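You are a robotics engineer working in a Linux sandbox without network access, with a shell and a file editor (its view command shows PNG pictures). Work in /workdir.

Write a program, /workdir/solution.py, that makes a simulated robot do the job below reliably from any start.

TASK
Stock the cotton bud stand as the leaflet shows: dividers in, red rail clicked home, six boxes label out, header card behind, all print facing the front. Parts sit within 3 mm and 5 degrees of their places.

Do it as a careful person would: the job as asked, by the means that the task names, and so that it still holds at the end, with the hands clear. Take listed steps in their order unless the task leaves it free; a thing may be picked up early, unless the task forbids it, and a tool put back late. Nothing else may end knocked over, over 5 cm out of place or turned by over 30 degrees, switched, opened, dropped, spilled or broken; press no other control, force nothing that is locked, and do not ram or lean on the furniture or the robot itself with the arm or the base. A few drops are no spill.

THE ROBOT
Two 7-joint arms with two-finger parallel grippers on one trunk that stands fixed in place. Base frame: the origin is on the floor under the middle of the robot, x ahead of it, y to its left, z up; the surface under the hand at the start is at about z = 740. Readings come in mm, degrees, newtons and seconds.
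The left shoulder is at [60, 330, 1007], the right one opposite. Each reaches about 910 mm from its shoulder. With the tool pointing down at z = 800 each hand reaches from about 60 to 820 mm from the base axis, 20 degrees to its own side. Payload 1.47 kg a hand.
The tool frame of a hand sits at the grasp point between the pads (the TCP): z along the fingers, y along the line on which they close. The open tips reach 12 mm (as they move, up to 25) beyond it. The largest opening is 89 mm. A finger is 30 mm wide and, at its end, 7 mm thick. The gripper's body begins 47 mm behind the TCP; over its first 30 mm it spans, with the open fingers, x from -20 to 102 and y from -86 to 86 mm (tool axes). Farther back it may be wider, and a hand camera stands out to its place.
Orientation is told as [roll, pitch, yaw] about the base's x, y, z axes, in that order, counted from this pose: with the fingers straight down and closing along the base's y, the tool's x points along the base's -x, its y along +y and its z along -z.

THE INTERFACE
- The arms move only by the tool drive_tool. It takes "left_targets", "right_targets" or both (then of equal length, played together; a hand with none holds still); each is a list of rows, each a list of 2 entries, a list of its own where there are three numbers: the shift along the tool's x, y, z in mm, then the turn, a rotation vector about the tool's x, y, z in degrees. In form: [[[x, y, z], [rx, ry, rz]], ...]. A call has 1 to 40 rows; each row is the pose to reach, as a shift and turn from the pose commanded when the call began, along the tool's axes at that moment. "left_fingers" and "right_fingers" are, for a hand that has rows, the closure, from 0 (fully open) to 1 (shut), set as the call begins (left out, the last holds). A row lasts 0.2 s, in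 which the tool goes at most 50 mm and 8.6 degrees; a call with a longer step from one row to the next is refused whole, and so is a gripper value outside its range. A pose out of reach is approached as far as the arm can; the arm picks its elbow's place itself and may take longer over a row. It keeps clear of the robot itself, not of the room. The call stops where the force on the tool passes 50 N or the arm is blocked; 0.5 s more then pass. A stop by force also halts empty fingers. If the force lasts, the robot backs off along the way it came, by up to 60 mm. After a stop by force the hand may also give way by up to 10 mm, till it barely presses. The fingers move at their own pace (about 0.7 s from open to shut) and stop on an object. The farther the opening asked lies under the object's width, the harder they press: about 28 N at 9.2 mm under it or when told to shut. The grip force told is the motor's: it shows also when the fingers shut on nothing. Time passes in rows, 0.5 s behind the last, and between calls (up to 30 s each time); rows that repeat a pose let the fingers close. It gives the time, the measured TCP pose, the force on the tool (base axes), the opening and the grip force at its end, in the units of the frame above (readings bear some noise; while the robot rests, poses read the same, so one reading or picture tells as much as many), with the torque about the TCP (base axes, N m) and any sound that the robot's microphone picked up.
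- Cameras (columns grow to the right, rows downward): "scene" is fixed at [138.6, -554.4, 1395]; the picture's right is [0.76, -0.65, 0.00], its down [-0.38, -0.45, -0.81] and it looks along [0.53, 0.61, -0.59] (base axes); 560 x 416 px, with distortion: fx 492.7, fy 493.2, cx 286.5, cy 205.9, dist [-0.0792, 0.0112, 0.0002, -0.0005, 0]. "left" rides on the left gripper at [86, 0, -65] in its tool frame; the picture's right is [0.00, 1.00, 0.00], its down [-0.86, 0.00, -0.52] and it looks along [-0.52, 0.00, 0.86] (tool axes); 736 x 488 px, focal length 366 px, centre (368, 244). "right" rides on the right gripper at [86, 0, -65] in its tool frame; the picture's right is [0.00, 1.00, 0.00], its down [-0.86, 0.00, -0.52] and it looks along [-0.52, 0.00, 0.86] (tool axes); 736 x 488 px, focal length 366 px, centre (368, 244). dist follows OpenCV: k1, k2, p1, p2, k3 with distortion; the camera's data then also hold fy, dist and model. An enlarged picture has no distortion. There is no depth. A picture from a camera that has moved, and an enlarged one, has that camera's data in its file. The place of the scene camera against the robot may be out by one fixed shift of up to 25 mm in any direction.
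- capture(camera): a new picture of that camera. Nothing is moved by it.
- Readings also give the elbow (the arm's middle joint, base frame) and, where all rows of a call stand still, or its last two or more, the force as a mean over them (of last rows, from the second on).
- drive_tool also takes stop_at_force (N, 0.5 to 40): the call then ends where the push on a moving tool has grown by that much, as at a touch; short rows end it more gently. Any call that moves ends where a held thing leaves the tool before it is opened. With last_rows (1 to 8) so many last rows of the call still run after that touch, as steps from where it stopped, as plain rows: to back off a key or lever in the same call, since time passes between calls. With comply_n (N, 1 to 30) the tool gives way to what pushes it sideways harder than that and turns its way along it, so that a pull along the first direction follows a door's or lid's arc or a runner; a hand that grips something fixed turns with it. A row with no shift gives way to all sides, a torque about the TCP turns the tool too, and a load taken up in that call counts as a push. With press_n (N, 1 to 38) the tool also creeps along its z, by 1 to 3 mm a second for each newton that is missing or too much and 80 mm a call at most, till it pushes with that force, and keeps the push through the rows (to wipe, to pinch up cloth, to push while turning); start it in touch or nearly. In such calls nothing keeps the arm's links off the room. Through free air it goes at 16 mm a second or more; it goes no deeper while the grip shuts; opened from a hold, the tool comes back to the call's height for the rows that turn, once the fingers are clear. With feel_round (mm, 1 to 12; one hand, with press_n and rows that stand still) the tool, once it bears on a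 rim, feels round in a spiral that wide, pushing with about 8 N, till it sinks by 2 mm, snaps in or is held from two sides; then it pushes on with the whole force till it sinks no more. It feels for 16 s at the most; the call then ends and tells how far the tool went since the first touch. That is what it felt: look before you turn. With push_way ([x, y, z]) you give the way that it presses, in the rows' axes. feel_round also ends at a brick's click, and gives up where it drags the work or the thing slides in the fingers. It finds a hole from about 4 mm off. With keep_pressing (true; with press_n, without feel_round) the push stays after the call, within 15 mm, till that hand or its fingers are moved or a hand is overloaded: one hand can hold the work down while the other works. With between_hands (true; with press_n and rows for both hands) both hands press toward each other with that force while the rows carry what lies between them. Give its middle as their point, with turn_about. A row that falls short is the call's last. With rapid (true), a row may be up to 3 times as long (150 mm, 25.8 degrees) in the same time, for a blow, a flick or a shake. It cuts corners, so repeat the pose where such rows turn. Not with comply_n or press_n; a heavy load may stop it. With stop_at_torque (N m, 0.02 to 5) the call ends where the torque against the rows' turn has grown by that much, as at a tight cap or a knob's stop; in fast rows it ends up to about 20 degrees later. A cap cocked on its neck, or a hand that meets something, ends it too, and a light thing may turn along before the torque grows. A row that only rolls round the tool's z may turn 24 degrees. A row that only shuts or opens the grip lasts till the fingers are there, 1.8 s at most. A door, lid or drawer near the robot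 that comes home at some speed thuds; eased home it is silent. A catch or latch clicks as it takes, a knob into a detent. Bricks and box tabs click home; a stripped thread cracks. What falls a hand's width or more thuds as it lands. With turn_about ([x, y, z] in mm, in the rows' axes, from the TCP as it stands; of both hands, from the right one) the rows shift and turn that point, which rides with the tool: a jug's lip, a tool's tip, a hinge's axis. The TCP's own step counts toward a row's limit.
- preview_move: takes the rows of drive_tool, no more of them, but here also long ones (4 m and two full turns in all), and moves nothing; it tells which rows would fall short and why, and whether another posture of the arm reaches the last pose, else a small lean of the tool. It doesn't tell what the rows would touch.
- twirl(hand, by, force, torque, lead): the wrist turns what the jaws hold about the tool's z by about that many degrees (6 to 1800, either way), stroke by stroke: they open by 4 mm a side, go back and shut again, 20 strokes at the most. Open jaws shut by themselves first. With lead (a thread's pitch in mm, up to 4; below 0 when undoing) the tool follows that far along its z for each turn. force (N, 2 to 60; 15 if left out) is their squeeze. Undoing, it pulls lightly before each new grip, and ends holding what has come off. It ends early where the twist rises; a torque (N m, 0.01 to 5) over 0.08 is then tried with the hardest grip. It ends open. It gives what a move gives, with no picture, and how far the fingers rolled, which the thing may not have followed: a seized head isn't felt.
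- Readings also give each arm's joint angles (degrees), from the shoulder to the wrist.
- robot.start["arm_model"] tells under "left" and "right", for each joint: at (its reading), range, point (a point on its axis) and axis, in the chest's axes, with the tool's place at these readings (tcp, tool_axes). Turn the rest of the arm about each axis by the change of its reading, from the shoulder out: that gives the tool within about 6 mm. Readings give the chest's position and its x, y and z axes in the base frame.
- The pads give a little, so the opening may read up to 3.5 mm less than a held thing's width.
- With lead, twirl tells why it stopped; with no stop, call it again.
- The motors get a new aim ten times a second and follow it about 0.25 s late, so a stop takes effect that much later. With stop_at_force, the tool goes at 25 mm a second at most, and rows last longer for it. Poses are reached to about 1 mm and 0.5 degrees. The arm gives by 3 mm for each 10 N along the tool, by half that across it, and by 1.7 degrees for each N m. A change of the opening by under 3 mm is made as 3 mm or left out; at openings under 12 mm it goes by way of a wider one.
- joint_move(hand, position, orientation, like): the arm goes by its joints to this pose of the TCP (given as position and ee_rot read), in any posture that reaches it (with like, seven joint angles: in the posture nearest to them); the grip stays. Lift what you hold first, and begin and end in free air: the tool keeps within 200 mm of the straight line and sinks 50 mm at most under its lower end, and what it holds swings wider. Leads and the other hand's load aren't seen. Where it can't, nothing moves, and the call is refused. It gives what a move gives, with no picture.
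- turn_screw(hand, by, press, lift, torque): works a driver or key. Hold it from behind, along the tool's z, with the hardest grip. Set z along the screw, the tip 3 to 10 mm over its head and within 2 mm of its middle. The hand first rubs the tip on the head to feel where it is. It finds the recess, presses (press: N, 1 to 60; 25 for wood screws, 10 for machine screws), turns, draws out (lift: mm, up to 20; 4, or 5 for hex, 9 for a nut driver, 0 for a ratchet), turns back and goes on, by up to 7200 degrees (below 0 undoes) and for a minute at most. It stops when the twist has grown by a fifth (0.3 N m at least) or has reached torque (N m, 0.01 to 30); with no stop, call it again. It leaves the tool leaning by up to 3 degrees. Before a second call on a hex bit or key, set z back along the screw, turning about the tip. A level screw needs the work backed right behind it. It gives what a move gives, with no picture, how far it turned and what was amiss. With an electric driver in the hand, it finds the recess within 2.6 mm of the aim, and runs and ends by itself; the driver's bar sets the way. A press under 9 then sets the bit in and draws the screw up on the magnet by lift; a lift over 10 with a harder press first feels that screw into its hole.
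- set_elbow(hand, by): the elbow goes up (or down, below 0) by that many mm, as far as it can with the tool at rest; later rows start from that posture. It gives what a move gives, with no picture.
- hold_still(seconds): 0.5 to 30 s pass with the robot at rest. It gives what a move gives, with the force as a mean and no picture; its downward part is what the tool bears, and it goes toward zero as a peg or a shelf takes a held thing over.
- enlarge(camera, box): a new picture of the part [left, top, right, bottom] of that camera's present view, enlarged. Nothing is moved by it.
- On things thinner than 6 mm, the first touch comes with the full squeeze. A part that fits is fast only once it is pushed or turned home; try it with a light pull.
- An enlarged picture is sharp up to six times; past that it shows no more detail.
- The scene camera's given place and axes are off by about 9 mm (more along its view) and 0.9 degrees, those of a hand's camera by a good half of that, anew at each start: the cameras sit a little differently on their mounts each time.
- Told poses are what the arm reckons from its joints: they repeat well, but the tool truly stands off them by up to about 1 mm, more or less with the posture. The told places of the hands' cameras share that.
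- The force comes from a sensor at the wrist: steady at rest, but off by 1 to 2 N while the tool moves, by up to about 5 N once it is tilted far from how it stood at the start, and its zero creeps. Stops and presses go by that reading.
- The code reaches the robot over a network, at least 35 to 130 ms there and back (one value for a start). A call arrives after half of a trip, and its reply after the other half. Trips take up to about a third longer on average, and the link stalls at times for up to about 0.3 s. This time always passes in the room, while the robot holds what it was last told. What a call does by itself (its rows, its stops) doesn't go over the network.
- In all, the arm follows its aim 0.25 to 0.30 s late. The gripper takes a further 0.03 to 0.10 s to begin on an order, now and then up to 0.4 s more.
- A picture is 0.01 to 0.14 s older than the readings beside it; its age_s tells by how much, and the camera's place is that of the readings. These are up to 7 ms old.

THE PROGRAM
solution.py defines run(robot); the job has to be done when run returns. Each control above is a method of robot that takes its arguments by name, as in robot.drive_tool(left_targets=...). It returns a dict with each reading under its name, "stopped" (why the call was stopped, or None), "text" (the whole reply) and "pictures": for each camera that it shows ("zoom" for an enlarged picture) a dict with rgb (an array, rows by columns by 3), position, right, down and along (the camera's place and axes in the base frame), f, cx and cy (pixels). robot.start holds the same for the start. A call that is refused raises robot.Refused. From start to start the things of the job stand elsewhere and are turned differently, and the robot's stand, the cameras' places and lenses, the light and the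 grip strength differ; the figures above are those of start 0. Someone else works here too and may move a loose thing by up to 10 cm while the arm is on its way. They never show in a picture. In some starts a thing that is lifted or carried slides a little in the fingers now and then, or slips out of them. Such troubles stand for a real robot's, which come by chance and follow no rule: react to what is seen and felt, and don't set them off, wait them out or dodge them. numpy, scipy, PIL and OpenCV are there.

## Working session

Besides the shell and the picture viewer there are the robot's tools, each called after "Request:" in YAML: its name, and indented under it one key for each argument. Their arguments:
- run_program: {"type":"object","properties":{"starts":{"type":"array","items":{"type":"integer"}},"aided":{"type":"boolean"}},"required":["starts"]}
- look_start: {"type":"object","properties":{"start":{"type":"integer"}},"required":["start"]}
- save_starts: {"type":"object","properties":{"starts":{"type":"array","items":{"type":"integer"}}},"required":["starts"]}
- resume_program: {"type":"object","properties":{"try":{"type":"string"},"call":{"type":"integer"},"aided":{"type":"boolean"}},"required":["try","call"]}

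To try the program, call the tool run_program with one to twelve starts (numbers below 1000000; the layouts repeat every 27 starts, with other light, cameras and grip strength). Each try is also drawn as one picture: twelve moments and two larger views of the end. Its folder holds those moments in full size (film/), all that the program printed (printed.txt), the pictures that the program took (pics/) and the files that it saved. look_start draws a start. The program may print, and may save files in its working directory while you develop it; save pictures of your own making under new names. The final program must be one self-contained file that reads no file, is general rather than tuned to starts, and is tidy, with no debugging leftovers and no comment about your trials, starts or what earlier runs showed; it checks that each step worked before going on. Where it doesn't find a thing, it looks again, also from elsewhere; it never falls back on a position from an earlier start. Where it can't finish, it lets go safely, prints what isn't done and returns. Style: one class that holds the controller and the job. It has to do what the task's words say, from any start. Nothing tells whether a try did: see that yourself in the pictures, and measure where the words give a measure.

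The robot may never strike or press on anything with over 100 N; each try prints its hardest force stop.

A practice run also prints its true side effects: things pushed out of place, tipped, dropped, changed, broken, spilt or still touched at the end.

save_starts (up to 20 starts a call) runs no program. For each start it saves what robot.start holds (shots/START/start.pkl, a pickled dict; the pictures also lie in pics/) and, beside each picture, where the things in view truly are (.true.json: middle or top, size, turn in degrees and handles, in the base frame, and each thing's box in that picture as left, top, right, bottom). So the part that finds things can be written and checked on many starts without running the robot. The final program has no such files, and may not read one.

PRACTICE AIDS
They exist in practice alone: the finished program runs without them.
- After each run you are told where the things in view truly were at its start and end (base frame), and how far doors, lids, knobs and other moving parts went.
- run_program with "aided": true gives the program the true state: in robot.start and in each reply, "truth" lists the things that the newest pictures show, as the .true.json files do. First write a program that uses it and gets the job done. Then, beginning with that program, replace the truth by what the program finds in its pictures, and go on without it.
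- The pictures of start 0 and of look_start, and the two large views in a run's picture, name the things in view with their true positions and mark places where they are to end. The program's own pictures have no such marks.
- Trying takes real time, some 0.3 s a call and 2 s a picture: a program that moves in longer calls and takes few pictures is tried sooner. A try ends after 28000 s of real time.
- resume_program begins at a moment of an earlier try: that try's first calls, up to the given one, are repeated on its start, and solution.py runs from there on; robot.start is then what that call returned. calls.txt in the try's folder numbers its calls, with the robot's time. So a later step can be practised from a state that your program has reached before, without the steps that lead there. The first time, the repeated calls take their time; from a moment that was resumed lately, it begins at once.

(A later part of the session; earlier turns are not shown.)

```bash
cd /workdir; cat src/b_motion.py
```

```text
class Stocker:
    """Drives both arms, keeps a model of the table, and does the job."""

    def __init__(self, robot):
        self.robot = robot
        self.state = robot.start
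        chest = frame(*np.array(self.state['chest axes']), self.state['chest position'])
        self.arms, self.mount = {}, {}
        for hand in HANDS:
            model, picture = self.state['arm_model'][hand], self.state['pictures'][hand]
            self.arms[hand] = Record(
                at=np.radians(model['at']), limits=np.radians(model['range']) + np.radians([7, -7]),
                points=carry(chest, model['point']), axes=unit(model['axis'] @ chest[:3, :3].T),
                tool=chest @ frame(*np.array(model['tool_axes']), model['tcp']))
            camera = frame(picture['right'], picture['down'], picture['along'], picture['position'])
            self.mount[hand] = inv(self.tool(hand)) @ from_step(to_step(camera))
        self.aimed = {hand: self.tool(hand) for hand in HANDS}
        self.white = {}
        self.calibrated = []
        self.things = {}
        self.fences = [block((280, 1200), (-1200, 1200), (TABLE, TABLE + 210)),
                       block((800, 1200), (-1200, 1200), (TABLE, TABLE + 280))]
        self.slots = self.places()
        self.held = None

    # ---- The robot ----

    def tool(self, hand):
        turned = Rotation.from_euler('xyz', self.state[hand + '_ee_rot'], degrees=True).as_matrix()
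        return frame(*(turned @ TOOL_DOWN).T, self.state[hand + '_position'])

    def joints(self, hand):
        return np.radians(self.state[hand + '_joint angles'])

    def opening(self, hand):
        return int(np.clip(round(self.state[hand + '_grip_width']), 0, 88))

    def force(self, hand):
        return np.array(self.state[hand + '_wrist_force'])

    def holds(self, hand):
        return self.held is not None and self.held.hand == hand

    def call(self, control, goals=None, **arguments):
        """Uses a control, notes what each hand was last told, and notices when the held part is gone."""
        self.state = getattr(self.robot, control)(**arguments)
        for hand, goal in (goals or {}).items():
            self.aimed[hand] = self.tool(hand) if self.state['stopped'] else goal
        if self.held:
            name, width = self.held.name, self.state[self.held.hand + '_grip_width']
            if ('left the tool' in (self.state['stopped'] or '')
                    or width < SHAPES[self.things[name].kind].thickness * 0.6):
                self.things[name].pose = self.tool(self.held.hand) @ self.held.grip
                self.held = None
                self.things[name].lost = True
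                raise RuntimeError(f'the {name} slipped out of the fingers')
            self.things[name].pose = self.tool(self.held.hand) @ self.held.grip

    def settle(self, seconds=0.5):
        self.call('hold_still', seconds=seconds)

    def play(self, hand, way, touch=None, opening=None):
        """Goes through poses, one a row; tells whether it got to the last one unstopped."""
        more = {'stop_at_force': touch} if touch else {}
        if opening is not None:
            more[hand + '_fingers'] = float(np.clip(1 - opening / FULL_OPENING, 0, 1))
        for first in range(0, len(way), 40):
            poses = way[first:first + 40]
            rows = [to_step(inv(self.aimed[hand]) @ pose).reshape(2, 3).tolist() for pose in poses]
            self.call('drive_tool', {hand: poses[-1]}, **{hand + '_targets': rows}, **more)
            if self.state['stopped']:
                return False
        return True

    def drive(self, hand, goal, pace=25.0, touch=None, opening=None):
        """Goes straight to a pose, at pace mm a row; tells whether it got there unstopped."""
        return self.play(hand, between(self.aimed[hand], goal, pace, min(pace / 2, 7.0)), touch, opening)

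    def move(self, hand, goal, pace=25.0, touch=None, opening=None):
        """Goes straight to a pose through free air."""
        self.arrive(hand, goal, self.drive(hand, goal, pace, touch, opening))

    def arrive(self, hand, goal, unstopped):
        mm, degrees = gap(self.tool(hand), goal)
        if not unstopped or mm > 5 or degrees > 2.5:
            raise RuntimeError(f'the {hand} hand did not get through')

    def trim(self, hand, goal, point):
        """Makes up for what the arm has missed of a pose, as it shows at a point of the tool frame."""
        for _ in range(4):
            miss = carry(goal, point) - carry(self.tool(hand), point)
            if np.linalg.norm(miss[:2]) < 0.12:
                break
            self.drive(hand, shift(*miss[:2]) @ self.aimed[hand])

    def fingers(self, hand, opening):
        self.play(hand, [self.aimed[hand]] * 3, opening=opening)

    # ---- Kinematics ----

    def forward(self, hand, joints):
        """The tool's pose, and a point on and the direction of each joint's axis."""
        arm, pose, points, axes = self.arms[hand], np.eye(4), [], []
        for point, axis, angle in zip(arm.points, arm.axes, np.degrees(joints - arm.at)):
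            points.append(carry(pose, point))
            axes.append(pose[:3, :3] @ axis)
            pose = pose @ turn(axis, angle, point)
        return pose @ arm.tool, np.array(points), np.array(axes)

    def solve(self, hand, goal, joints, ease=0):
        """Joint angles for a pose, or None; the first ease steps also raise the elbow."""
        for step in range(ease + 20):
            tool, points, axes = self.forward(hand, joints)
            twist = cv2.Rodrigues(goal[:3, :3] @ tool[:3, :3].T)[0].ravel()
            error = np.r_[(goal[:3, 3] - tool[:3, 3]) / 300, twist]
            if step >= ease and np.linalg.norm(error) < 5e-4:
                return joints
            jacobian = np.vstack([np.cross(axes, tool[:3, 3] - points).T / 300, axes.T])
            pull = -joints * Z[[0, 0, 2, 0, 0, 0, 0]] * (step < ease)
            change = pull + jacobian.T @ np.linalg.solve(
                jacobian @ jacobian.T + 2e-4 * np.eye(6), error - jacobian @ pull)
            change *= min(1, 0.5 / (np.abs(change).max() + 1e-9))
            joints = np.clip(joints + change, *self.arms[hand].limits.T)
        return None

    def postures(self, hand, goal):
        """Joint angles that reach a pose with the elbow up and the wrist not flipped over."""
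        arm = self.arms[hand]
        wrist = carry(goal, (0, 0, -247)) - arm.points[0]
        for forearm, extra in product(np.radians([0, 70, -70]), (0, 2 * np.pi)):
            seed = np.array([np.arctan2(wrist[1], wrist[0]) * arm.axes[0, 2], 0.2, 0, 1.6, forearm, 1.0, 0])
            spin = inv(self.forward(hand, seed)[0]) @ goal
            seed[6] = np.arctan2(spin[0, 1] - spin[1, 0], spin[0, 0] + spin[1, 1])
            if extra and abs(seed[6]) < 2.2:
                continue
            seed[6] -= extra * np.sign(seed[6])
            joints = self.solve(hand, goal, seed, ease=10)
            if joints is not None and abs(joints[2]) < 0.7 and abs(joints[4]) < 2.0 and abs(joints[6]) < 2.8:
                yield joints

    def stretch(self, hand, tools):
        """The least distance from shoulder to wrist that these poses ask for."""
        tools = np.asarray(tools)
        flange = tools[..., :3, 3] - 247 * tools[..., :3, 2] - self.arms[hand].points[0]
        along = (flange * tools[..., :3, 2]).sum(-1)
        return np.hypot(along, np.sqrt(np.abs((flange ** 2).sum(-1) - along ** 2)) - 76)

    # ---- Room to move ----

    def solids(self, names):
        return [SHAPES[self.things[name].kind].solids @ inv(self.things[name].pose) for name in names]

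    def obstacles(self, hand, *but, arm=True):
        """All that a hand must keep clear of, but for the named things and what it holds."""
        but += (self.held.name,) if self.holds(hand) else ()
        placed = [(SHAPES[thing.kind], thing.pose) for name, thing in self.things.items() if name not in but]
        placed.append((bulk([block((290, 1500), (-1500, 1500), (0, TABLE))] + self.fences, 1e4), np.eye(4)))
        if arm:
            other = OTHER[hand]
            joints = self.forward(other, self.joints(other))[1]
            along = unit(joints[4] - joints[3])
            across = unit(np.cross(along, X + Y / 3 + Z / 7))
            placed += [(FOREARM, frame(along, across, np.cross(along, across), joints[3])),
                       (gripper(self.opening(other)), self.tool(other))]
        return joined(placed)

    def arm_clear(self, hand, joints, around):
        points = self.forward(hand, joints)[1]
        return distance(np.linspace(points[3], points[4], 8), around.solids).min() > 62

    def follow(self, hand, joints, tools, around):
        """The joint angles at the end of straight moves through these poses, or None."""
        for a, b in zip(tools, tools[1:]):
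            for pose in between(a, b, 70, 12):
                joints = self.solve(hand, pose, joints)
                if joints is None or not self.arm_clear(hand, joints, around):
                    return None
        return joints

    def posture_for(self, hand, tools, around):
        """Joint angles at the first pose from which the arm gets through the others, or None."""
        for joints in self.postures(hand, tools[0]):
            if self.arm_clear(hand, joints, around) and self.follow(hand, joints, tools, around) is not None:
                return joints
        return None

    def outline(self, hand):
        """The bulk of a hand and of what it holds, in the tool frame."""
        placed = [(gripper(self.opening(hand)), np.eye(4))]
        if self.holds(hand):
            placed.append((SHAPES[self.things[self.held.name].kind], self.held.grip))
        return joined(placed)

    def sweep(self, hand, first, last):
        """The tool's poses between two postures; a load goes straight, and turns about the vertical."""
        shares = np.linspace(0, 1, int(np.abs(last - first).max() / 0.06) + 2)
        tools = [self.forward(hand, first + share * (last - first))[0] for share in shares]
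        if not self.holds(hand):
            return tools
        spin = sum(to_step(b @ inv(a))[5] for a, b in zip(tools, tools[1:]))
        tilt, way = to_step(inv(turn(Z, spin) @ tools[0]) @ tools[-1])[3:], (tools[-1] - tools[0])[:3, 3]
        shares = np.linspace(0, 1, int(max(np.linalg.norm(way) / 20, (abs(spin) + np.linalg.norm(tilt)) / 6)) + 2)
        return [shift(*way * t) @ turn(Z, spin * t, tools[0][:3, 3]) @ tools[0] @ turn(tilt, t) for t in shares]

    def exits(self, hand, pose, mover, around):
        """Ways from a pose out into free air that need no turning, the cheapest first."""
        along = unit(np.cross(pose[:3, 1], Z) + 1e-3 * pose[:3, 2] * (1, 1, 0))
        axes = np.array([30 * along, 30 * np.cross(Z, along), 16 * Z])
        least = min(clearance(mover, [pose], around) - 1.5, 8)
        queue, done, ends = [(0.0, (0, 0, 0), None, [pose, pose])], set(), []
        while queue and queue[0][0] < 420:
            cost, cell, _, way = heapq.heappop(queue)
            if cell in done or cost and self.stretch(hand, way[-1]) > WRIST_REACH:
                continue
            room = clearance(mover, between(*way[-2:], 12, 5), around, 20)
            if room < least:
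                continue
            done.add(cell)
            end = way[-1][:3, 3]
            if (all(np.linalg.norm(end - other) > 12 + cost / 4 for other in ends)
                    and clearance(mover, way[-1:], around, 20) >= 20):
                ends.append(end)
                yield Record(cost=cost, way=way, least=least, end=end, joints=None, tried=False)
            for step in product((0, 1, -1), (0, 1, -1), (0, 1, 2)):
                onward = tuple(np.add(cell, step))
                if onward not in done:
                    price = np.linalg.norm(step @ axes) * (1 + (20 - room) / 25)
                    heapq.heappush(queue, (cost + price, onward, cell, way + [shift(*onward @ axes) @ pose]))

    def open_up(self, hand, exit_, joints, mover, around):
        """Straightens a way out, and tells whether the arm can follow it."""
        if not exit_.tried:
            way, rest = exit_.way[:1], exit_.way[2:]
            while rest:
                far = next(k for k in range(len(rest) - 1, -1, -1) if k == 0 or clearance(
                    mover, between(way[-1], rest[k], 12, 5), around) >= exit_.least)
                way, rest = way + [rest[far]], rest[far + 1:]
            exit_.way, exit_.joints, exit_.tried = way, self.follow(hand, joints, way, around), True
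        return exit_.joints is not None

    def route(self, hand, goal, posture):
        """A way to a pose: out into free air, across, and in again; or None."""
        mover, around = self.outline(hand), self.obstacles(hand)
        sources = [self.exits(hand, pose, mover, around) for pose in (self.tool(hand), goal)]
        outs, ins, refused = [], [], set()
        for number in (1, 5, 15, 45):
            for known, source in zip((outs, ins), sources):
                known += islice(source, number - len(known))
            pairs = sorted(product(outs, ins), key=lambda pair: (
                pair[0].cost + pair[1].cost + 0.7 * np.linalg.norm(pair[0].end - pair[1].end)))
            for out, into in pairs:
                if ((id(out), id(into)) in refused or not self.open_up(hand, out, self.joints(hand), mover, around)
                        or not self.open_up(hand, into, posture, mover, around)):
                    continue
                refused.add((id(out), id(into)))
                tools = self.sweep(hand, out.joints, into.joints)
                order = np.argsort((np.arange(len(tools)) + 2) % 5, kind='stable')
                if any(clearance(mover, [tools[i]], around, 17) < 17 for i in order):
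                    continue
                if (self.follow(hand, out.joints, tools, around) is not None if self.holds(hand) else all(
                        self.arm_clear(hand, joints, around) for joints in np.linspace(out.joints, into.joints, 12))):
                    return Record(out=out, into=into, tools=tools)
        return None

    def travel(self, hand, goal, posture):
        """Takes a hand and its load to a pose, by way of its home where there is no direct route."""
        if max(gap(self.tool(hand), goal)) < 2:
            return
        route = self.route(hand, goal, posture)
        if route is None:
            self.pass_along(hand, self.route(hand, *self.home(hand)))
            route = self.route(hand, goal, posture)
        self.pass_along(hand, route)

    def pass_along(self, hand, route):
        if route is None:
            raise RuntimeError(f'the {hand} hand has no free route')
        for pose in route.out.way[1:]:
            self.move(hand, pose, pace=12)
        first, last, end = route.out.joints, route.into.joints, route.into.way[-1]
        if self.holds(hand):
            self.arrive(hand, end, self.play(hand, route.tools[1:-1] + [end]))
        else:
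            turns = np.abs(last - first) * (1, 1, 1, 1, 1, 1, 0.4)
            for joints in np.linspace(first, last, int(turns.max()) + 2)[1:]:
                self.swing(hand, end if np.allclose(joints, last) else self.forward(hand, joints)[0], joints)
        for pose in route.into.way[-2::-1]:
            self.move(hand, pose, pace=12)

    def swing(self, hand, pose, joints):
        """Goes to a pose by the joints, or in rows along the same way where that is refused."""
        angles = Rotation.from_matrix(pose[:3, :3] @ TOOL_DOWN).as_euler('xyz', degrees=True)
        try:
            self.call('joint_move', {hand: pose}, hand=hand, position=pose[:3, 3].tolist(),
                      orientation=angles.tolist(), like=np.degrees(joints).tolist())
        except self.robot.Refused:
            tools = [self.aimed[hand]] + self.sweep(hand, self.joints(hand), joints)[1:-1] + [pose]
            self.play(hand, [step for a, b in zip(tools, tools[1:]) for step in between(a, b, 45, 8)])
        self.arrive(hand, pose, not self.state['stopped'])

    def home(self, hand):
        pose = shift(400, 330 * SIDE[hand], TABLE + 420) @ turn(Z, 180) @ frame(*TOOL_DOWN, 0 * X)
        return pose, next(self.postures(hand, pose))

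    def aim(self, hand, target, eye, spin=0):
        """Brings a hand's camera near to eye, looking at target, its wrist spun by about so much."""
        around, mover, options = self.obstacles(hand), self.outline(hand), []
        toward = unit((self.arms[hand].points[0] - target) * (1, 1, 0))
        for nearer, higher, extra in product((0, 50, 100, 160, 230), (0, 50, 110, 180), (0, 20, -20, 45, -45, 80, -80)):
            place = eye + nearer * toward + higher * Z
            along = unit(target - place)
            right = unit(np.cross(along, Z - toward))
            camera = frame(right, np.cross(along, right), along, place) @ turn(Z, spin + extra)
            options.append((nearer + higher + abs(extra) * 1.5, camera @ turn(X, -5) @ inv(self.mount[hand])))
        for _, pose in sorted(options, key=lambda option: option[0]):
            if self.stretch(hand, pose) < WRIST_REACH - 10 and clearance(mover, [pose], around, 35) >= 35:
                posture = self.posture_for(hand, [pose], around)
                if posture is not None:
                    return self.travel(hand, pose, posture)
        raise RuntimeError(f'the {hand} camera has no place to look from')
```

```bash
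cd /workdir; cat src/c_vision.py src/d_finding.py
```

```text
    # ---- Pictures ----

    def picture(self, hand, focus=None):
        """A view from a hand at rest, enlarged around the focus points if there are any."""
        tool = self.tool(hand)
        if focus is None:
            shot = self.robot.capture(camera=hand)['pictures'][hand]
        else:
            lens = self.robot.start['pictures'][hand]
            plain = Record(camera=tool @ self.mount[hand], f=lens['f'], centre=(lens['cx'], lens['cy']))
            pixels, size = self.project(plain, focus)[0], np.array(lens['rgb'].shape[1::-1])
            half = size / 2 * np.clip((np.ptp(pixels, axis=0) / size).max() * 1.1, 0.2, 1)
            middle = np.clip((pixels.min(0) + pixels.max(0)) / 2, half, size - half)
            box = np.r_[middle - half, middle + half].round().astype(int).tolist()
            shot = self.robot.enlarge(camera=hand, box=box)['pictures']['zoom']
        white = self.white.setdefault(hand, np.median(shot['rgb'].reshape(-1, 3), axis=0) + 1)
        other = OTHER[hand]
        hands = [gripper(self.opening(hand)).solids[:9] @ inv(tool),
                 gripper(self.opening(other)).solids @ inv(self.tool(other))]
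        return Record(hand=hand, tool=tool, camera=tool @ self.mount[hand], f=shot['f'],
                      centre=np.array([shot['cx'], shot['cy']]) - 0.5,
                      image=(shot['rgb'] / white).astype(np.float32),
                      hands=np.vstack(hands) - (0, 0, 0, 2.0), maps={})

    def look(self, hand, target, eye, spin=0):
        self.aim(hand, np.asarray(target, float), np.asarray(eye, float), spin)
        self.settle()
        return self.picture(hand)

    @staticmethod
    def project(view, points):
        """The pixels of points, and their depths."""
        seen = (points - view.camera[:3, 3]) @ view.camera[:3, :3]
        depth = np.maximum(seen[..., 2], 1)
        return seen[..., :2] / depth[..., None] * view.f + view.centre, depth

    @staticmethod
    def framed(view, pixels, border=4):
        return ((pixels > border) & (pixels < np.array(view.image.shape[1::-1]) - border - 1)).all(-1)

    def sight(self, thing, view, solids, stride=1):
        """The edge points of a thing that no solid hides, and how each should look in the view."""
        model, eye = SHAPES[thing.kind], view.camera[:3, 3]
        chosen = np.arange(0, len(model.points), stride)
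        rays = carry(inv(thing.pose), eye) - model.points[chosen]
        sides = model.sides[chosen]
        crease = ((sides * rays[:, None]).sum(2) > 0).all(1)
        fall = (sides[:, 0, 2] - sides[:, 1, 2]).round(1)
        outward = np.where(crease[:, None], (sides[:, 1] - sides[:, 0]) * np.sign(fall)[:, None],
                           model.outward[chosen])
        colour = np.where(crease[:, None], ANY if thing.kind == 'card' else GREY, model.colour[chosen])
        points = carry(thing.pose, model.points[chosen])
        pixels, depth = self.project(view, points)
        along = self.project(view, points + 0.1 * model.along[chosen] @ thing.pose[:3, :3].T)[0] - pixels
        across = self.project(view, points + 0.1 * outward @ thing.pose[:3, :3].T)[0] - pixels
        normal = unit(along[:, ::-1] * (-1, 1))
        normal *= np.where((normal * across).sum(1) < 0, -1, 1)[:, None]
        keep = (depth > 20) & ~(crease & (fall == 0))
        keep &= np.linalg.norm(along, axis=1) > 0.015 * view.f / depth
        keep &= (normal * across).sum(1) > 0.015 * view.f / depth
        keep[keep] = ~hidden(points[keep], eye, solids)
        return Record(local=model.points[chosen][keep], points=points[keep], pixels=pixels[keep],
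                      normal=normal[keep], colour=colour[keep], ridge=model.ridge[chosen][keep])

    def match(self, view, seen, reach):
        """Looks for each edge point within reach pixels across its edge: offsets and strengths."""
        steps = np.arange(-reach - 3, reach + 3.1, 0.5)
        across = seen.pixels[:, None] + seen.normal[:, None] * steps[:, None]
        along = seen.normal[:, None, ::-1] * (-1, 1)
        profile = np.mean([cv2.remap(view.image, (across + k * along).astype(np.float32), None,
                                     cv2.INTER_CUBIC, borderMode=cv2.BORDER_REPLICATE)
                           for k in (-1.5, 0, 1.5)], axis=0)
        slope = -2 * ndimage.gaussian_filter1d(profile, 1.4, axis=1, order=1, mode='nearest')
        bend = -5 * ndimage.gaussian_filter1d(profile, 1.8, axis=1, order=2, mode='nearest')
        signed = (np.where(seen.ridge[:, None, None], bend, slope) * seen.colour[:, None]).sum(2)
        response = np.where(seen.colour.any(1)[:, None], signed, np.sqrt((slope ** 2).mean(2)))
        response /= 0.3 + 0.7 * profile.mean((1, 2))[:, None]
        before, here, after = response[:, 4:-6], response[:, 5:-5], response[:, 6:-4]
        steps = steps[5:-5]
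        peaks = np.where((here >= before) & (here > after) & (here > 0), here, 0)
        best = np.argmax(np.sqrt(peaks) * np.exp(-0.5 * (steps / reach) ** 2), axis=1)
        a, b, c, strength = (v[np.arange(len(best)), best] for v in (before, here, after, peaks))
        offset = steps[best] + np.clip(0.25 * (a - c) / np.minimum(a - 2 * b + c, -1e-6), -0.5, 0.5)
        return offset, strength

    def fit(self, things, views, reaches=(5, 3, 2, 2), loose=None, hints=None):
        """Moves things, and a little the cameras, till the things' edges lie on those in the views.

        Each thing comes with its slack: the spread of six small steps about its pivot. Loose is
        the same for each camera. With hints, one for each view of how the things seem moved in it,
        a step common to all cameras is sought too. Gives the views with their cameras moved. Each
        thing's score is then the share of its visible edge points that were found.
        """
        loose = [(0.3, 0.06)] * len(views) if loose is None else loose
        spread = np.concatenate([thing.slack for thing in things] + [np.repeat(s, 3) for s in loose]
                                + [np.repeat((8, 1) if hints else (1e-4, 1e-4), 3)])
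        steps = np.zeros((len(things) + len(views) + 1, 6))
        origins, cameras = [thing.pose @ shift(*thing.pivot) for thing in things], [v.camera for v in views]
        views = [Record(**vars(view)) for view in views]
        for view, step, hint in zip(views, steps[len(things):], hints or ()):
            step[:] = to_step(inv(hint @ view.camera) @ view.camera)
            view.camera = inv(hint) @ view.camera
        others = self.solids(name for name, known in self.things.items()
                             if not known.lost and all(name != thing.name for thing in things))
        for reach in reaches:
            solids = np.vstack(others + [SHAPES[t.kind].solids @ inv(t.pose) for t in things])
            pairs = []
            for (i, thing), (j, view) in product(enumerate(things), enumerate(views)):
                seen = self.sight(thing, view, np.vstack([solids, view.hands]))
                inside = self.framed(view, seen.pixels)
                if inside.any():
                    seen = Record(**{key: value[inside] for key, value in vars(seen).items()})
                    offset, strength = self.match(view, seen, reach)
                    pairs.append(Record(i=i, j=j, seen=seen, strength=strength,
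                                        goal=seen.pixels + seen.normal * offset[:, None]))
            for _ in range(3):
                normal, right = np.diag(spread ** -2.0), -steps.ravel() / spread ** 2
                for pair in pairs:
                    thing, view = things[pair.i], views[pair.j]
                    point = carry(inv(view.camera) @ thing.pose, pair.seen.local)
                    flat, n = point[:, :2] / point[:, 2:], pair.seen.normal
                    pair.miss = ((pair.goal - view.centre - flat * view.f) * n).sum(1)
                    pair.leeway = np.maximum(0.45 * view.f / point[:, 2], 1)
                    pull = np.column_stack([n, -(flat * n).sum(1)]) * view.f / point[:, 2:]
                    own = pull @ view.camera[:3, :3].T @ thing.pose[:3, :3]
                    rows = np.zeros((len(n), len(steps), 6))
                    rows[:, pair.i] = np.c_[own, np.radians(np.cross(pair.seen.local - thing.pivot, own))]
                    rows[:, -1] = rows[:, len(things) + pair.j] = -np.c_[pull, np.radians(np.cross(point, pull))]
                    rows = rows.reshape(len(n), -1)
                    weight = np.clip(pair.strength / 0.08 - 0.2, 0, 1) / (1 + (pair.miss * 4 / reach) ** 2)
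                    normal += rows.T @ (rows * weight[:, None])
                    right += rows.T @ (pair.miss * weight)
                steps += np.linalg.solve(normal, right).reshape(-1, 6)
                for thing, origin, step in zip(things, origins, steps):
                    thing.pose = origin @ from_step(step) @ shift(*-thing.pivot)
                for view, camera, step in zip(views, cameras, steps[len(things):]):
                    view.common = from_step(steps[-1])
                    view.camera = camera @ view.common @ from_step(step)
        for i, thing in enumerate(things):
            found = [(p.strength > 0.02) & (np.abs(p.miss) < p.leeway) for p in pairs if p.i == i]
            thing.count = sum(map(len, found))
            thing.score = sum(map(np.sum, found)) / (thing.count + 5)
        return views

    @staticmethod
    def edge_maps(view, colour, blur):
        """For twelve directions, how near each pixel lies to an edge of that colour and direction."""
        key = tuple(colour), blur
        if key not in view.maps:
            smooth = cv2.GaussianBlur(view.image, (0, 0), 0.8)
            light = 0.3 + 0.7 * cv2.blur(smooth.mean(2), (7, 7))
            channel = smooth @ (colour if np.any(colour) else GREY).astype(np.float32)
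            du, dv = (cv2.Sobel(channel, -1, *order) / -8 / light for order in ((1, 0), (0, 1)))
            maps = []
            for angle in np.radians(np.arange(12) * 30):
                c, s = float(np.cos(angle)), float(np.sin(angle))
                facing = du * c + dv * s
                strength = (facing if np.any(colour) else np.abs(facing)) - np.abs(du * s - dv * c)
                strength = np.clip(strength / 0.05 - 0.1, 0, 1)
                strength = cv2.dilate(strength, np.ones((2 * (blur // 2) + 1,) * 2, np.uint8))
                strength = cv2.GaussianBlur(strength, (0, 0), blur * 0.5)
                maps.append(strength - 0.7 * cv2.blur(strength, (8 * blur + 9,) * 2))
            view.maps[key] = np.array(maps)
        return view.maps[key]

    def scan(self, things, views, plane, places, angles, step, solids=()):
        """Tries things as one group at many places and angles in a plane.

        Gives, for the best angles at the best places, a score and the move that brings them there.
        """
        found, middle = [], places.mean(0)
        offsets = (places - middle) @ plane[:3, :2].T
        for angle in angles:
            move = plane @ shift(*middle) @ turn(Z, angle) @ inv(plane)
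            moved = [Record(kind=thing.kind, pose=move @ thing.pose) for thing in things]
            blocking = np.vstack([SHAPES[t.kind].solids @ inv(t.pose) for t in moved] + list(solids))
            total, inside, count = np.zeros(len(places)), np.zeros(len(places)), 0
            for thing, view in product(moved, views):
                stride = len(SHAPES[thing.kind].points) // 110 + 1
                seen = self.sight(thing, view, np.vstack([blocking, view.hands]), stride)
                range_to = np.linalg.norm(carry(plane, (*middle, 0)) - view.camera[:3, 3])
                blur = min((1, 2, 3, 5, 8), key=lambda b: abs(b - 0.7 * step * view.f / range_to))
                pixels = self.project(view, seen.points + offsets[:, None])[0]
                framed = self.framed(view, pixels)
                u, v = np.moveaxis((pixels * framed[..., None] + 0.5).astype(int), -1, 0)
                way = np.round(np.degrees(np.arctan2(*seen.normal.T[::-1])) / 30).astype(int) % 12
                for colour in np.unique(seen.colour, axis=0):
                    own = (seen.colour == colour).all(1)
                    values = self.edge_maps(view, colour, blur)[way[own], v[:, own], u[:, own]]
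                    total += (values * framed[:, own]).sum(1)
                inside += framed.sum(1)
                count += len(way)
            scores = total / np.maximum(inside, 0.5 * count + 1)
            best = np.argmax(scores)
            found.append((scores[best], plane @ shift(*places[best]) @ turn(Z, angle) @ inv(plane)))
        scores = np.array([score for score, _ in found])
        peaks = scores == ndimage.maximum_filter1d(scores, 5, mode='nearest')
        return sorted((hit for hit, peak in zip(found, peaks) if peak), key=lambda hit: -hit[0])[:3]

    # ---- Finding things ----

    @staticmethod
    def thing(name, kind, pose, rest=None):
        lean = 2.0 if kind in ('divider', 'card', 'rail') else 0.15
        return Record(name=name, kind=kind, pose=pose, rest=rest, lost=False, placed=False, count=0,
                      score=0.0, pivot=np.zeros(3), slack=np.array([10, 10, 0.5, lean, 0.15, 5]))

    def warm(self, view, points, within):
        """Which points lie, in the view, within so many mm of something wooden, red or yellow."""
        if 'warm' not in view.maps:
            red, _, blue = cv2.split(cv2.blur(view.image, (3, 3)))
            cool = (red - blue < 0.11 * (red + blue + 0.2)).astype(np.uint8)
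            view.maps['warm'] = cv2.distanceTransform(cool, cv2.DIST_L2, 3)
        pixels, depth = self.project(view, points)
        framed = self.framed(view, pixels)
        u, v = (pixels * framed[:, None]).astype(int).T
        return framed & (view.maps['warm'][v, u] < within * view.f / depth)

    def search(self, group, views, area, yaws, mark=None, tries=12):
        """Finds copies of a group of things that stands at the origin, in an area of the table.

        A mark (height, mm) narrows the search to where warm colour shows that near the group's axis.
        """
        hits, plane = [], shift(z=TABLE)
        for x, y in product(*(np.arange(low, high, 100) for low, high in area)):
            places = block(np.arange(x, x + 100, 4.0), np.arange(y, y + 100, 4.0), [TABLE + 40])
            aside = [(np.abs(self.project(v, places.mean(0))[0] / v.centre - 1).max(), i) for i, v in enumerate(views)]
            seeing = [views[i] for off, i in sorted(aside)[:2] if off < 1.1]
            if mark and seeing:
                places[:, 2] = TABLE + mark[0]
                places = places[np.any([self.warm(view, places, mark[1]) for view in seeing], axis=0)]
            if seeing and len(places):
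                raised = [Record(kind=thing.kind, pose=plane @ thing.pose) for thing in group]
                hits += self.scan(raised, seeing, plane, places[:, :2], yaws, 4)
        found = []
        for _, move in sorted(hits, key=lambda hit: -hit[0])[:tries]:
            copy = [self.thing(thing.name, thing.kind, move @ plane @ thing.pose) for thing in group]
            self.fit(copy, views, (6, 4, 3, 2, 2))
            found.append(copy)
        return sorted(found, key=lambda copy: -sum(thing.score for thing in copy))

    def refine(self, group, views, span=9, twist=4):
        """Copies of things that stand together, moved by up to span mm if the views show them better so."""
        step = max(1.5, span / 25)
        around = self.solids(name for name, known in self.things.items()
                             if not known.lost and all(name != thing.name for thing in group))
        hits = self.scan(group, views, levelled(group[0].pose), grid(span, step),
                         np.linspace(-twist, twist, 9 if twist < 10 else 25), step, around)
        results = []
        for move, bonus in [(np.eye(4), 0.06)] + [(move, 0) for _, move in hits[:2]]:
            copies = [Record(**dict(vars(thing), pose=move @ thing.pose, slack=np.minimum(thing.slack, (1, 3, 3, 3, 3, 2))))
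                      for thing in group]
            self.fit(copies, views, (7, 5, 3, 2, 2))
            results.append((np.average([c.score for c in copies], weights=[c.count + 1 for c in copies]) + bonus, copies))
        return self.seat(max(results, key=lambda result: result[0])[1], views)

    def seat(self, group, views):
        """Fits once more the parts of a group that stand in a rest, now with their feet in its slots."""
        rests = {thing.name: thing for thing in group}
        parts = [thing for thing in group if thing.rest in rests]
        for part in parts:
            rest = rests[part.rest].pose
            own = inv(rest) @ part.pose
            slot = np.sign(own[1, 3]) * REST_SLOT * (part.rest == 'card rest')
            twist = np.degrees(np.arctan(own[1, 0] / own[0, 0]))
            top = carry(part.pose, SHAPES[part.kind].corners.max(0) * Z)
            part.pose = upright(rest @ shift(own[0, 3], slot, own[2, 3]) @ turn(Z, -twist) @ frame(*own[:3, :3].T, 0 * X))
            _, aside, high = carry(inv(part.pose), top)
            part.pose = part.pose @ turn(X, -np.degrees(np.arctan2(aside, high)))
            part.slack = part.slack * (1, 0, 1, 1, 1, 0) + (0, 0.2, 0, 0, 0, 0.1)
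        if parts:
            self.fit(group, views, (3, 2, 2))
            for part in parts:
                part.slack = part.slack * (1, 0, 1, 1, 1, 0) + (0, 10, 0, 0, 0, 5)
        return group

    def calibrate(self, hand, views):
        """Corrects where a camera sits on its hand, from views of the stand; tells if that worked."""
        stand = self.thing('stand', 'stand', levelled(self.things['stand'].pose))
        stand.slack[2] = 0.3
        hints = [self.scan([stand], [view], stand.pose, grid(28, 2), np.arange(-4, 4.1), 2)[0][1]
                 for view in views]
        correction = self.fit([stand], views, (7, 5, 3, 2, 2), hints=hints)[0].common
        if stand.score < 0.8:
            return False
        self.things['stand'] = stand
        self.mount[hand] = self.mount[hand] @ correction
        return True

    def overview(self, round_):
        """Views of the whole table from both hands, from other places in each round."""
        views = []
        for hand, (ahead, aside, back) in product(HANDS, ((650, 190, (150, -60)), (640, 450, (80, 50)))):
            target = np.array([ahead, aside * SIDE[hand], TABLE])
            eye = target + (-back[0] - 70 * (round_ % 3), (60 * (round_ % 2) - back[1]) * SIDE[hand], 500)
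            views.append(self.look(hand, target, eye))
        return views

    def find_stand(self, views):
        found = self.search([self.thing('stand', 'stand', np.eye(4))], views, ((500, 860), (-200, 300)),
                            np.arange(-125, -54, 2.5), tries=4)
        if not found or found[0][0].score < 0.66:
            raise RuntimeError('the stand is not to be seen')
        self.move_stand(found[0][0].pose)

    def move_stand(self, pose):
        """Notes a new pose of the stand, and of all that is in it."""
        stand = self.things.setdefault('stand', self.thing('stand', 'stand', pose))
        for thing in self.things.values():
            if thing.placed:
                thing.pose = pose @ inv(stand.pose) @ thing.pose
        stand.pose = pose

    def calibrate_hands(self):
        middle = carry(self.things['stand'].pose, (0, 0, 40))
        for hand in HANDS:
            places = (-110, (-110, 60, 260)), (-35, (-40, -20, 290)), (35, (-160, 120, 230)), (110, (-80, 20, 270))
            if hand not in self.calibrated:
                views = [self.look(hand, middle, middle + np.multiply(eye, (1, SIDE[hand], 1)), spin)
                         for spin, eye in places]
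                if not self.calibrate(hand, views):
                    raise RuntimeError(f'the {hand} camera does not show the stand well')
                self.calibrated.append(hand)
                self.watch(hand)

    def watch(self, hand):
        """Puts a hand beside the stand, out of the other one's way, with the stand in its view."""
        middle = carry(self.things['stand'].pose, (0, 0, 50))
        self.aim(hand, middle, middle + (-230, 330 * SIDE[hand], 310), 180)
        if self.opening(hand) < 80:
            self.fingers(hand, FULL_OPENING)

    def find_parts(self, views):
        """Finds the leaflet, the rests and the parts that are not yet in the stand."""
        def new(kind, pose=np.eye(4), name=None):
            return self.thing(name or kind, kind, pose)

        area = (360, 960), (-560, 740)
        self.things = {name: thing for name, thing in self.things.items() if thing.placed or name == 'stand'}
        x, y = self.things['stand'].pose[:2, 3]
        self.things['leaflet'] = self.search([new('leaflet')], views, ((x + 150, x + 350), (y - 50, y + 150)),
                                             np.arange(-110, -69, 4), tries=3)[0][0]
        count = sum(thing.kind == 'box' for thing in self.things.values())
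        for box, in self.search([new('box', shift(-20))], views, area, np.arange(0, 360, 12), (76, 4), 30):
            others = [thing for thing in self.things.values() if thing.kind in ('box', 'stand')]
            if box.score > 0.8 and count < 6 and distance(carry(box.pose, 40 * Z), np.vstack(
                    self.solids(thing.name for thing in others))) > 15:
                count += 1
                box.name = f'box {count}'
                self.things[box.name] = box
        for kind, name, pose, yaws, mark in (
                ('rail', 'rail', shift(z=5), np.arange(-180, 0, 2), (20, 8)),
                ('card', 'card', shift(0, REST_SLOT, 6), np.arange(0, 360, 4), (30, 35)),
                ('divider', 'right divider', shift(z=6), np.arange(0, 360, 5), (30, 15))):
            rest, part = self.search([new(kind + ' rest'), new(kind, pose, name)], views, area, yaws, mark)[0]
            part.rest = rest.name
            self.seat([rest, part], views)
            self.things.update({rest.name: rest, part.name: part})
        copies = [self.refine([new('divider', self.things['card rest'].pose @ shift(0, -REST_SLOT, 6) @ turn(Z, yaw),
                                   'left divider')], views, 3, 1)[0] for yaw in (0, 180)]
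        part = self.things['left divider'] = max(copies, key=lambda copy: copy.score)
        part.rest = 'card rest'
        left, right = self.things['card rest'].pose[1, 3] + 140, self.things['divider rest'].pose[1, 3] - 75
        self.fences = [block((280, 1200), (left, 1200), (TABLE, TABLE + 140)),
                       block((280, 1200), (-1200, right), (TABLE, TABLE + 110))]

    def take_stock(self, round_=0):
        views = self.overview(round_)
        self.find_stand(views)
        self.calibrate_hands()
        for view in views:
            view.camera = view.tool @ self.mount[view.hand]
        self.find_parts(views)
```

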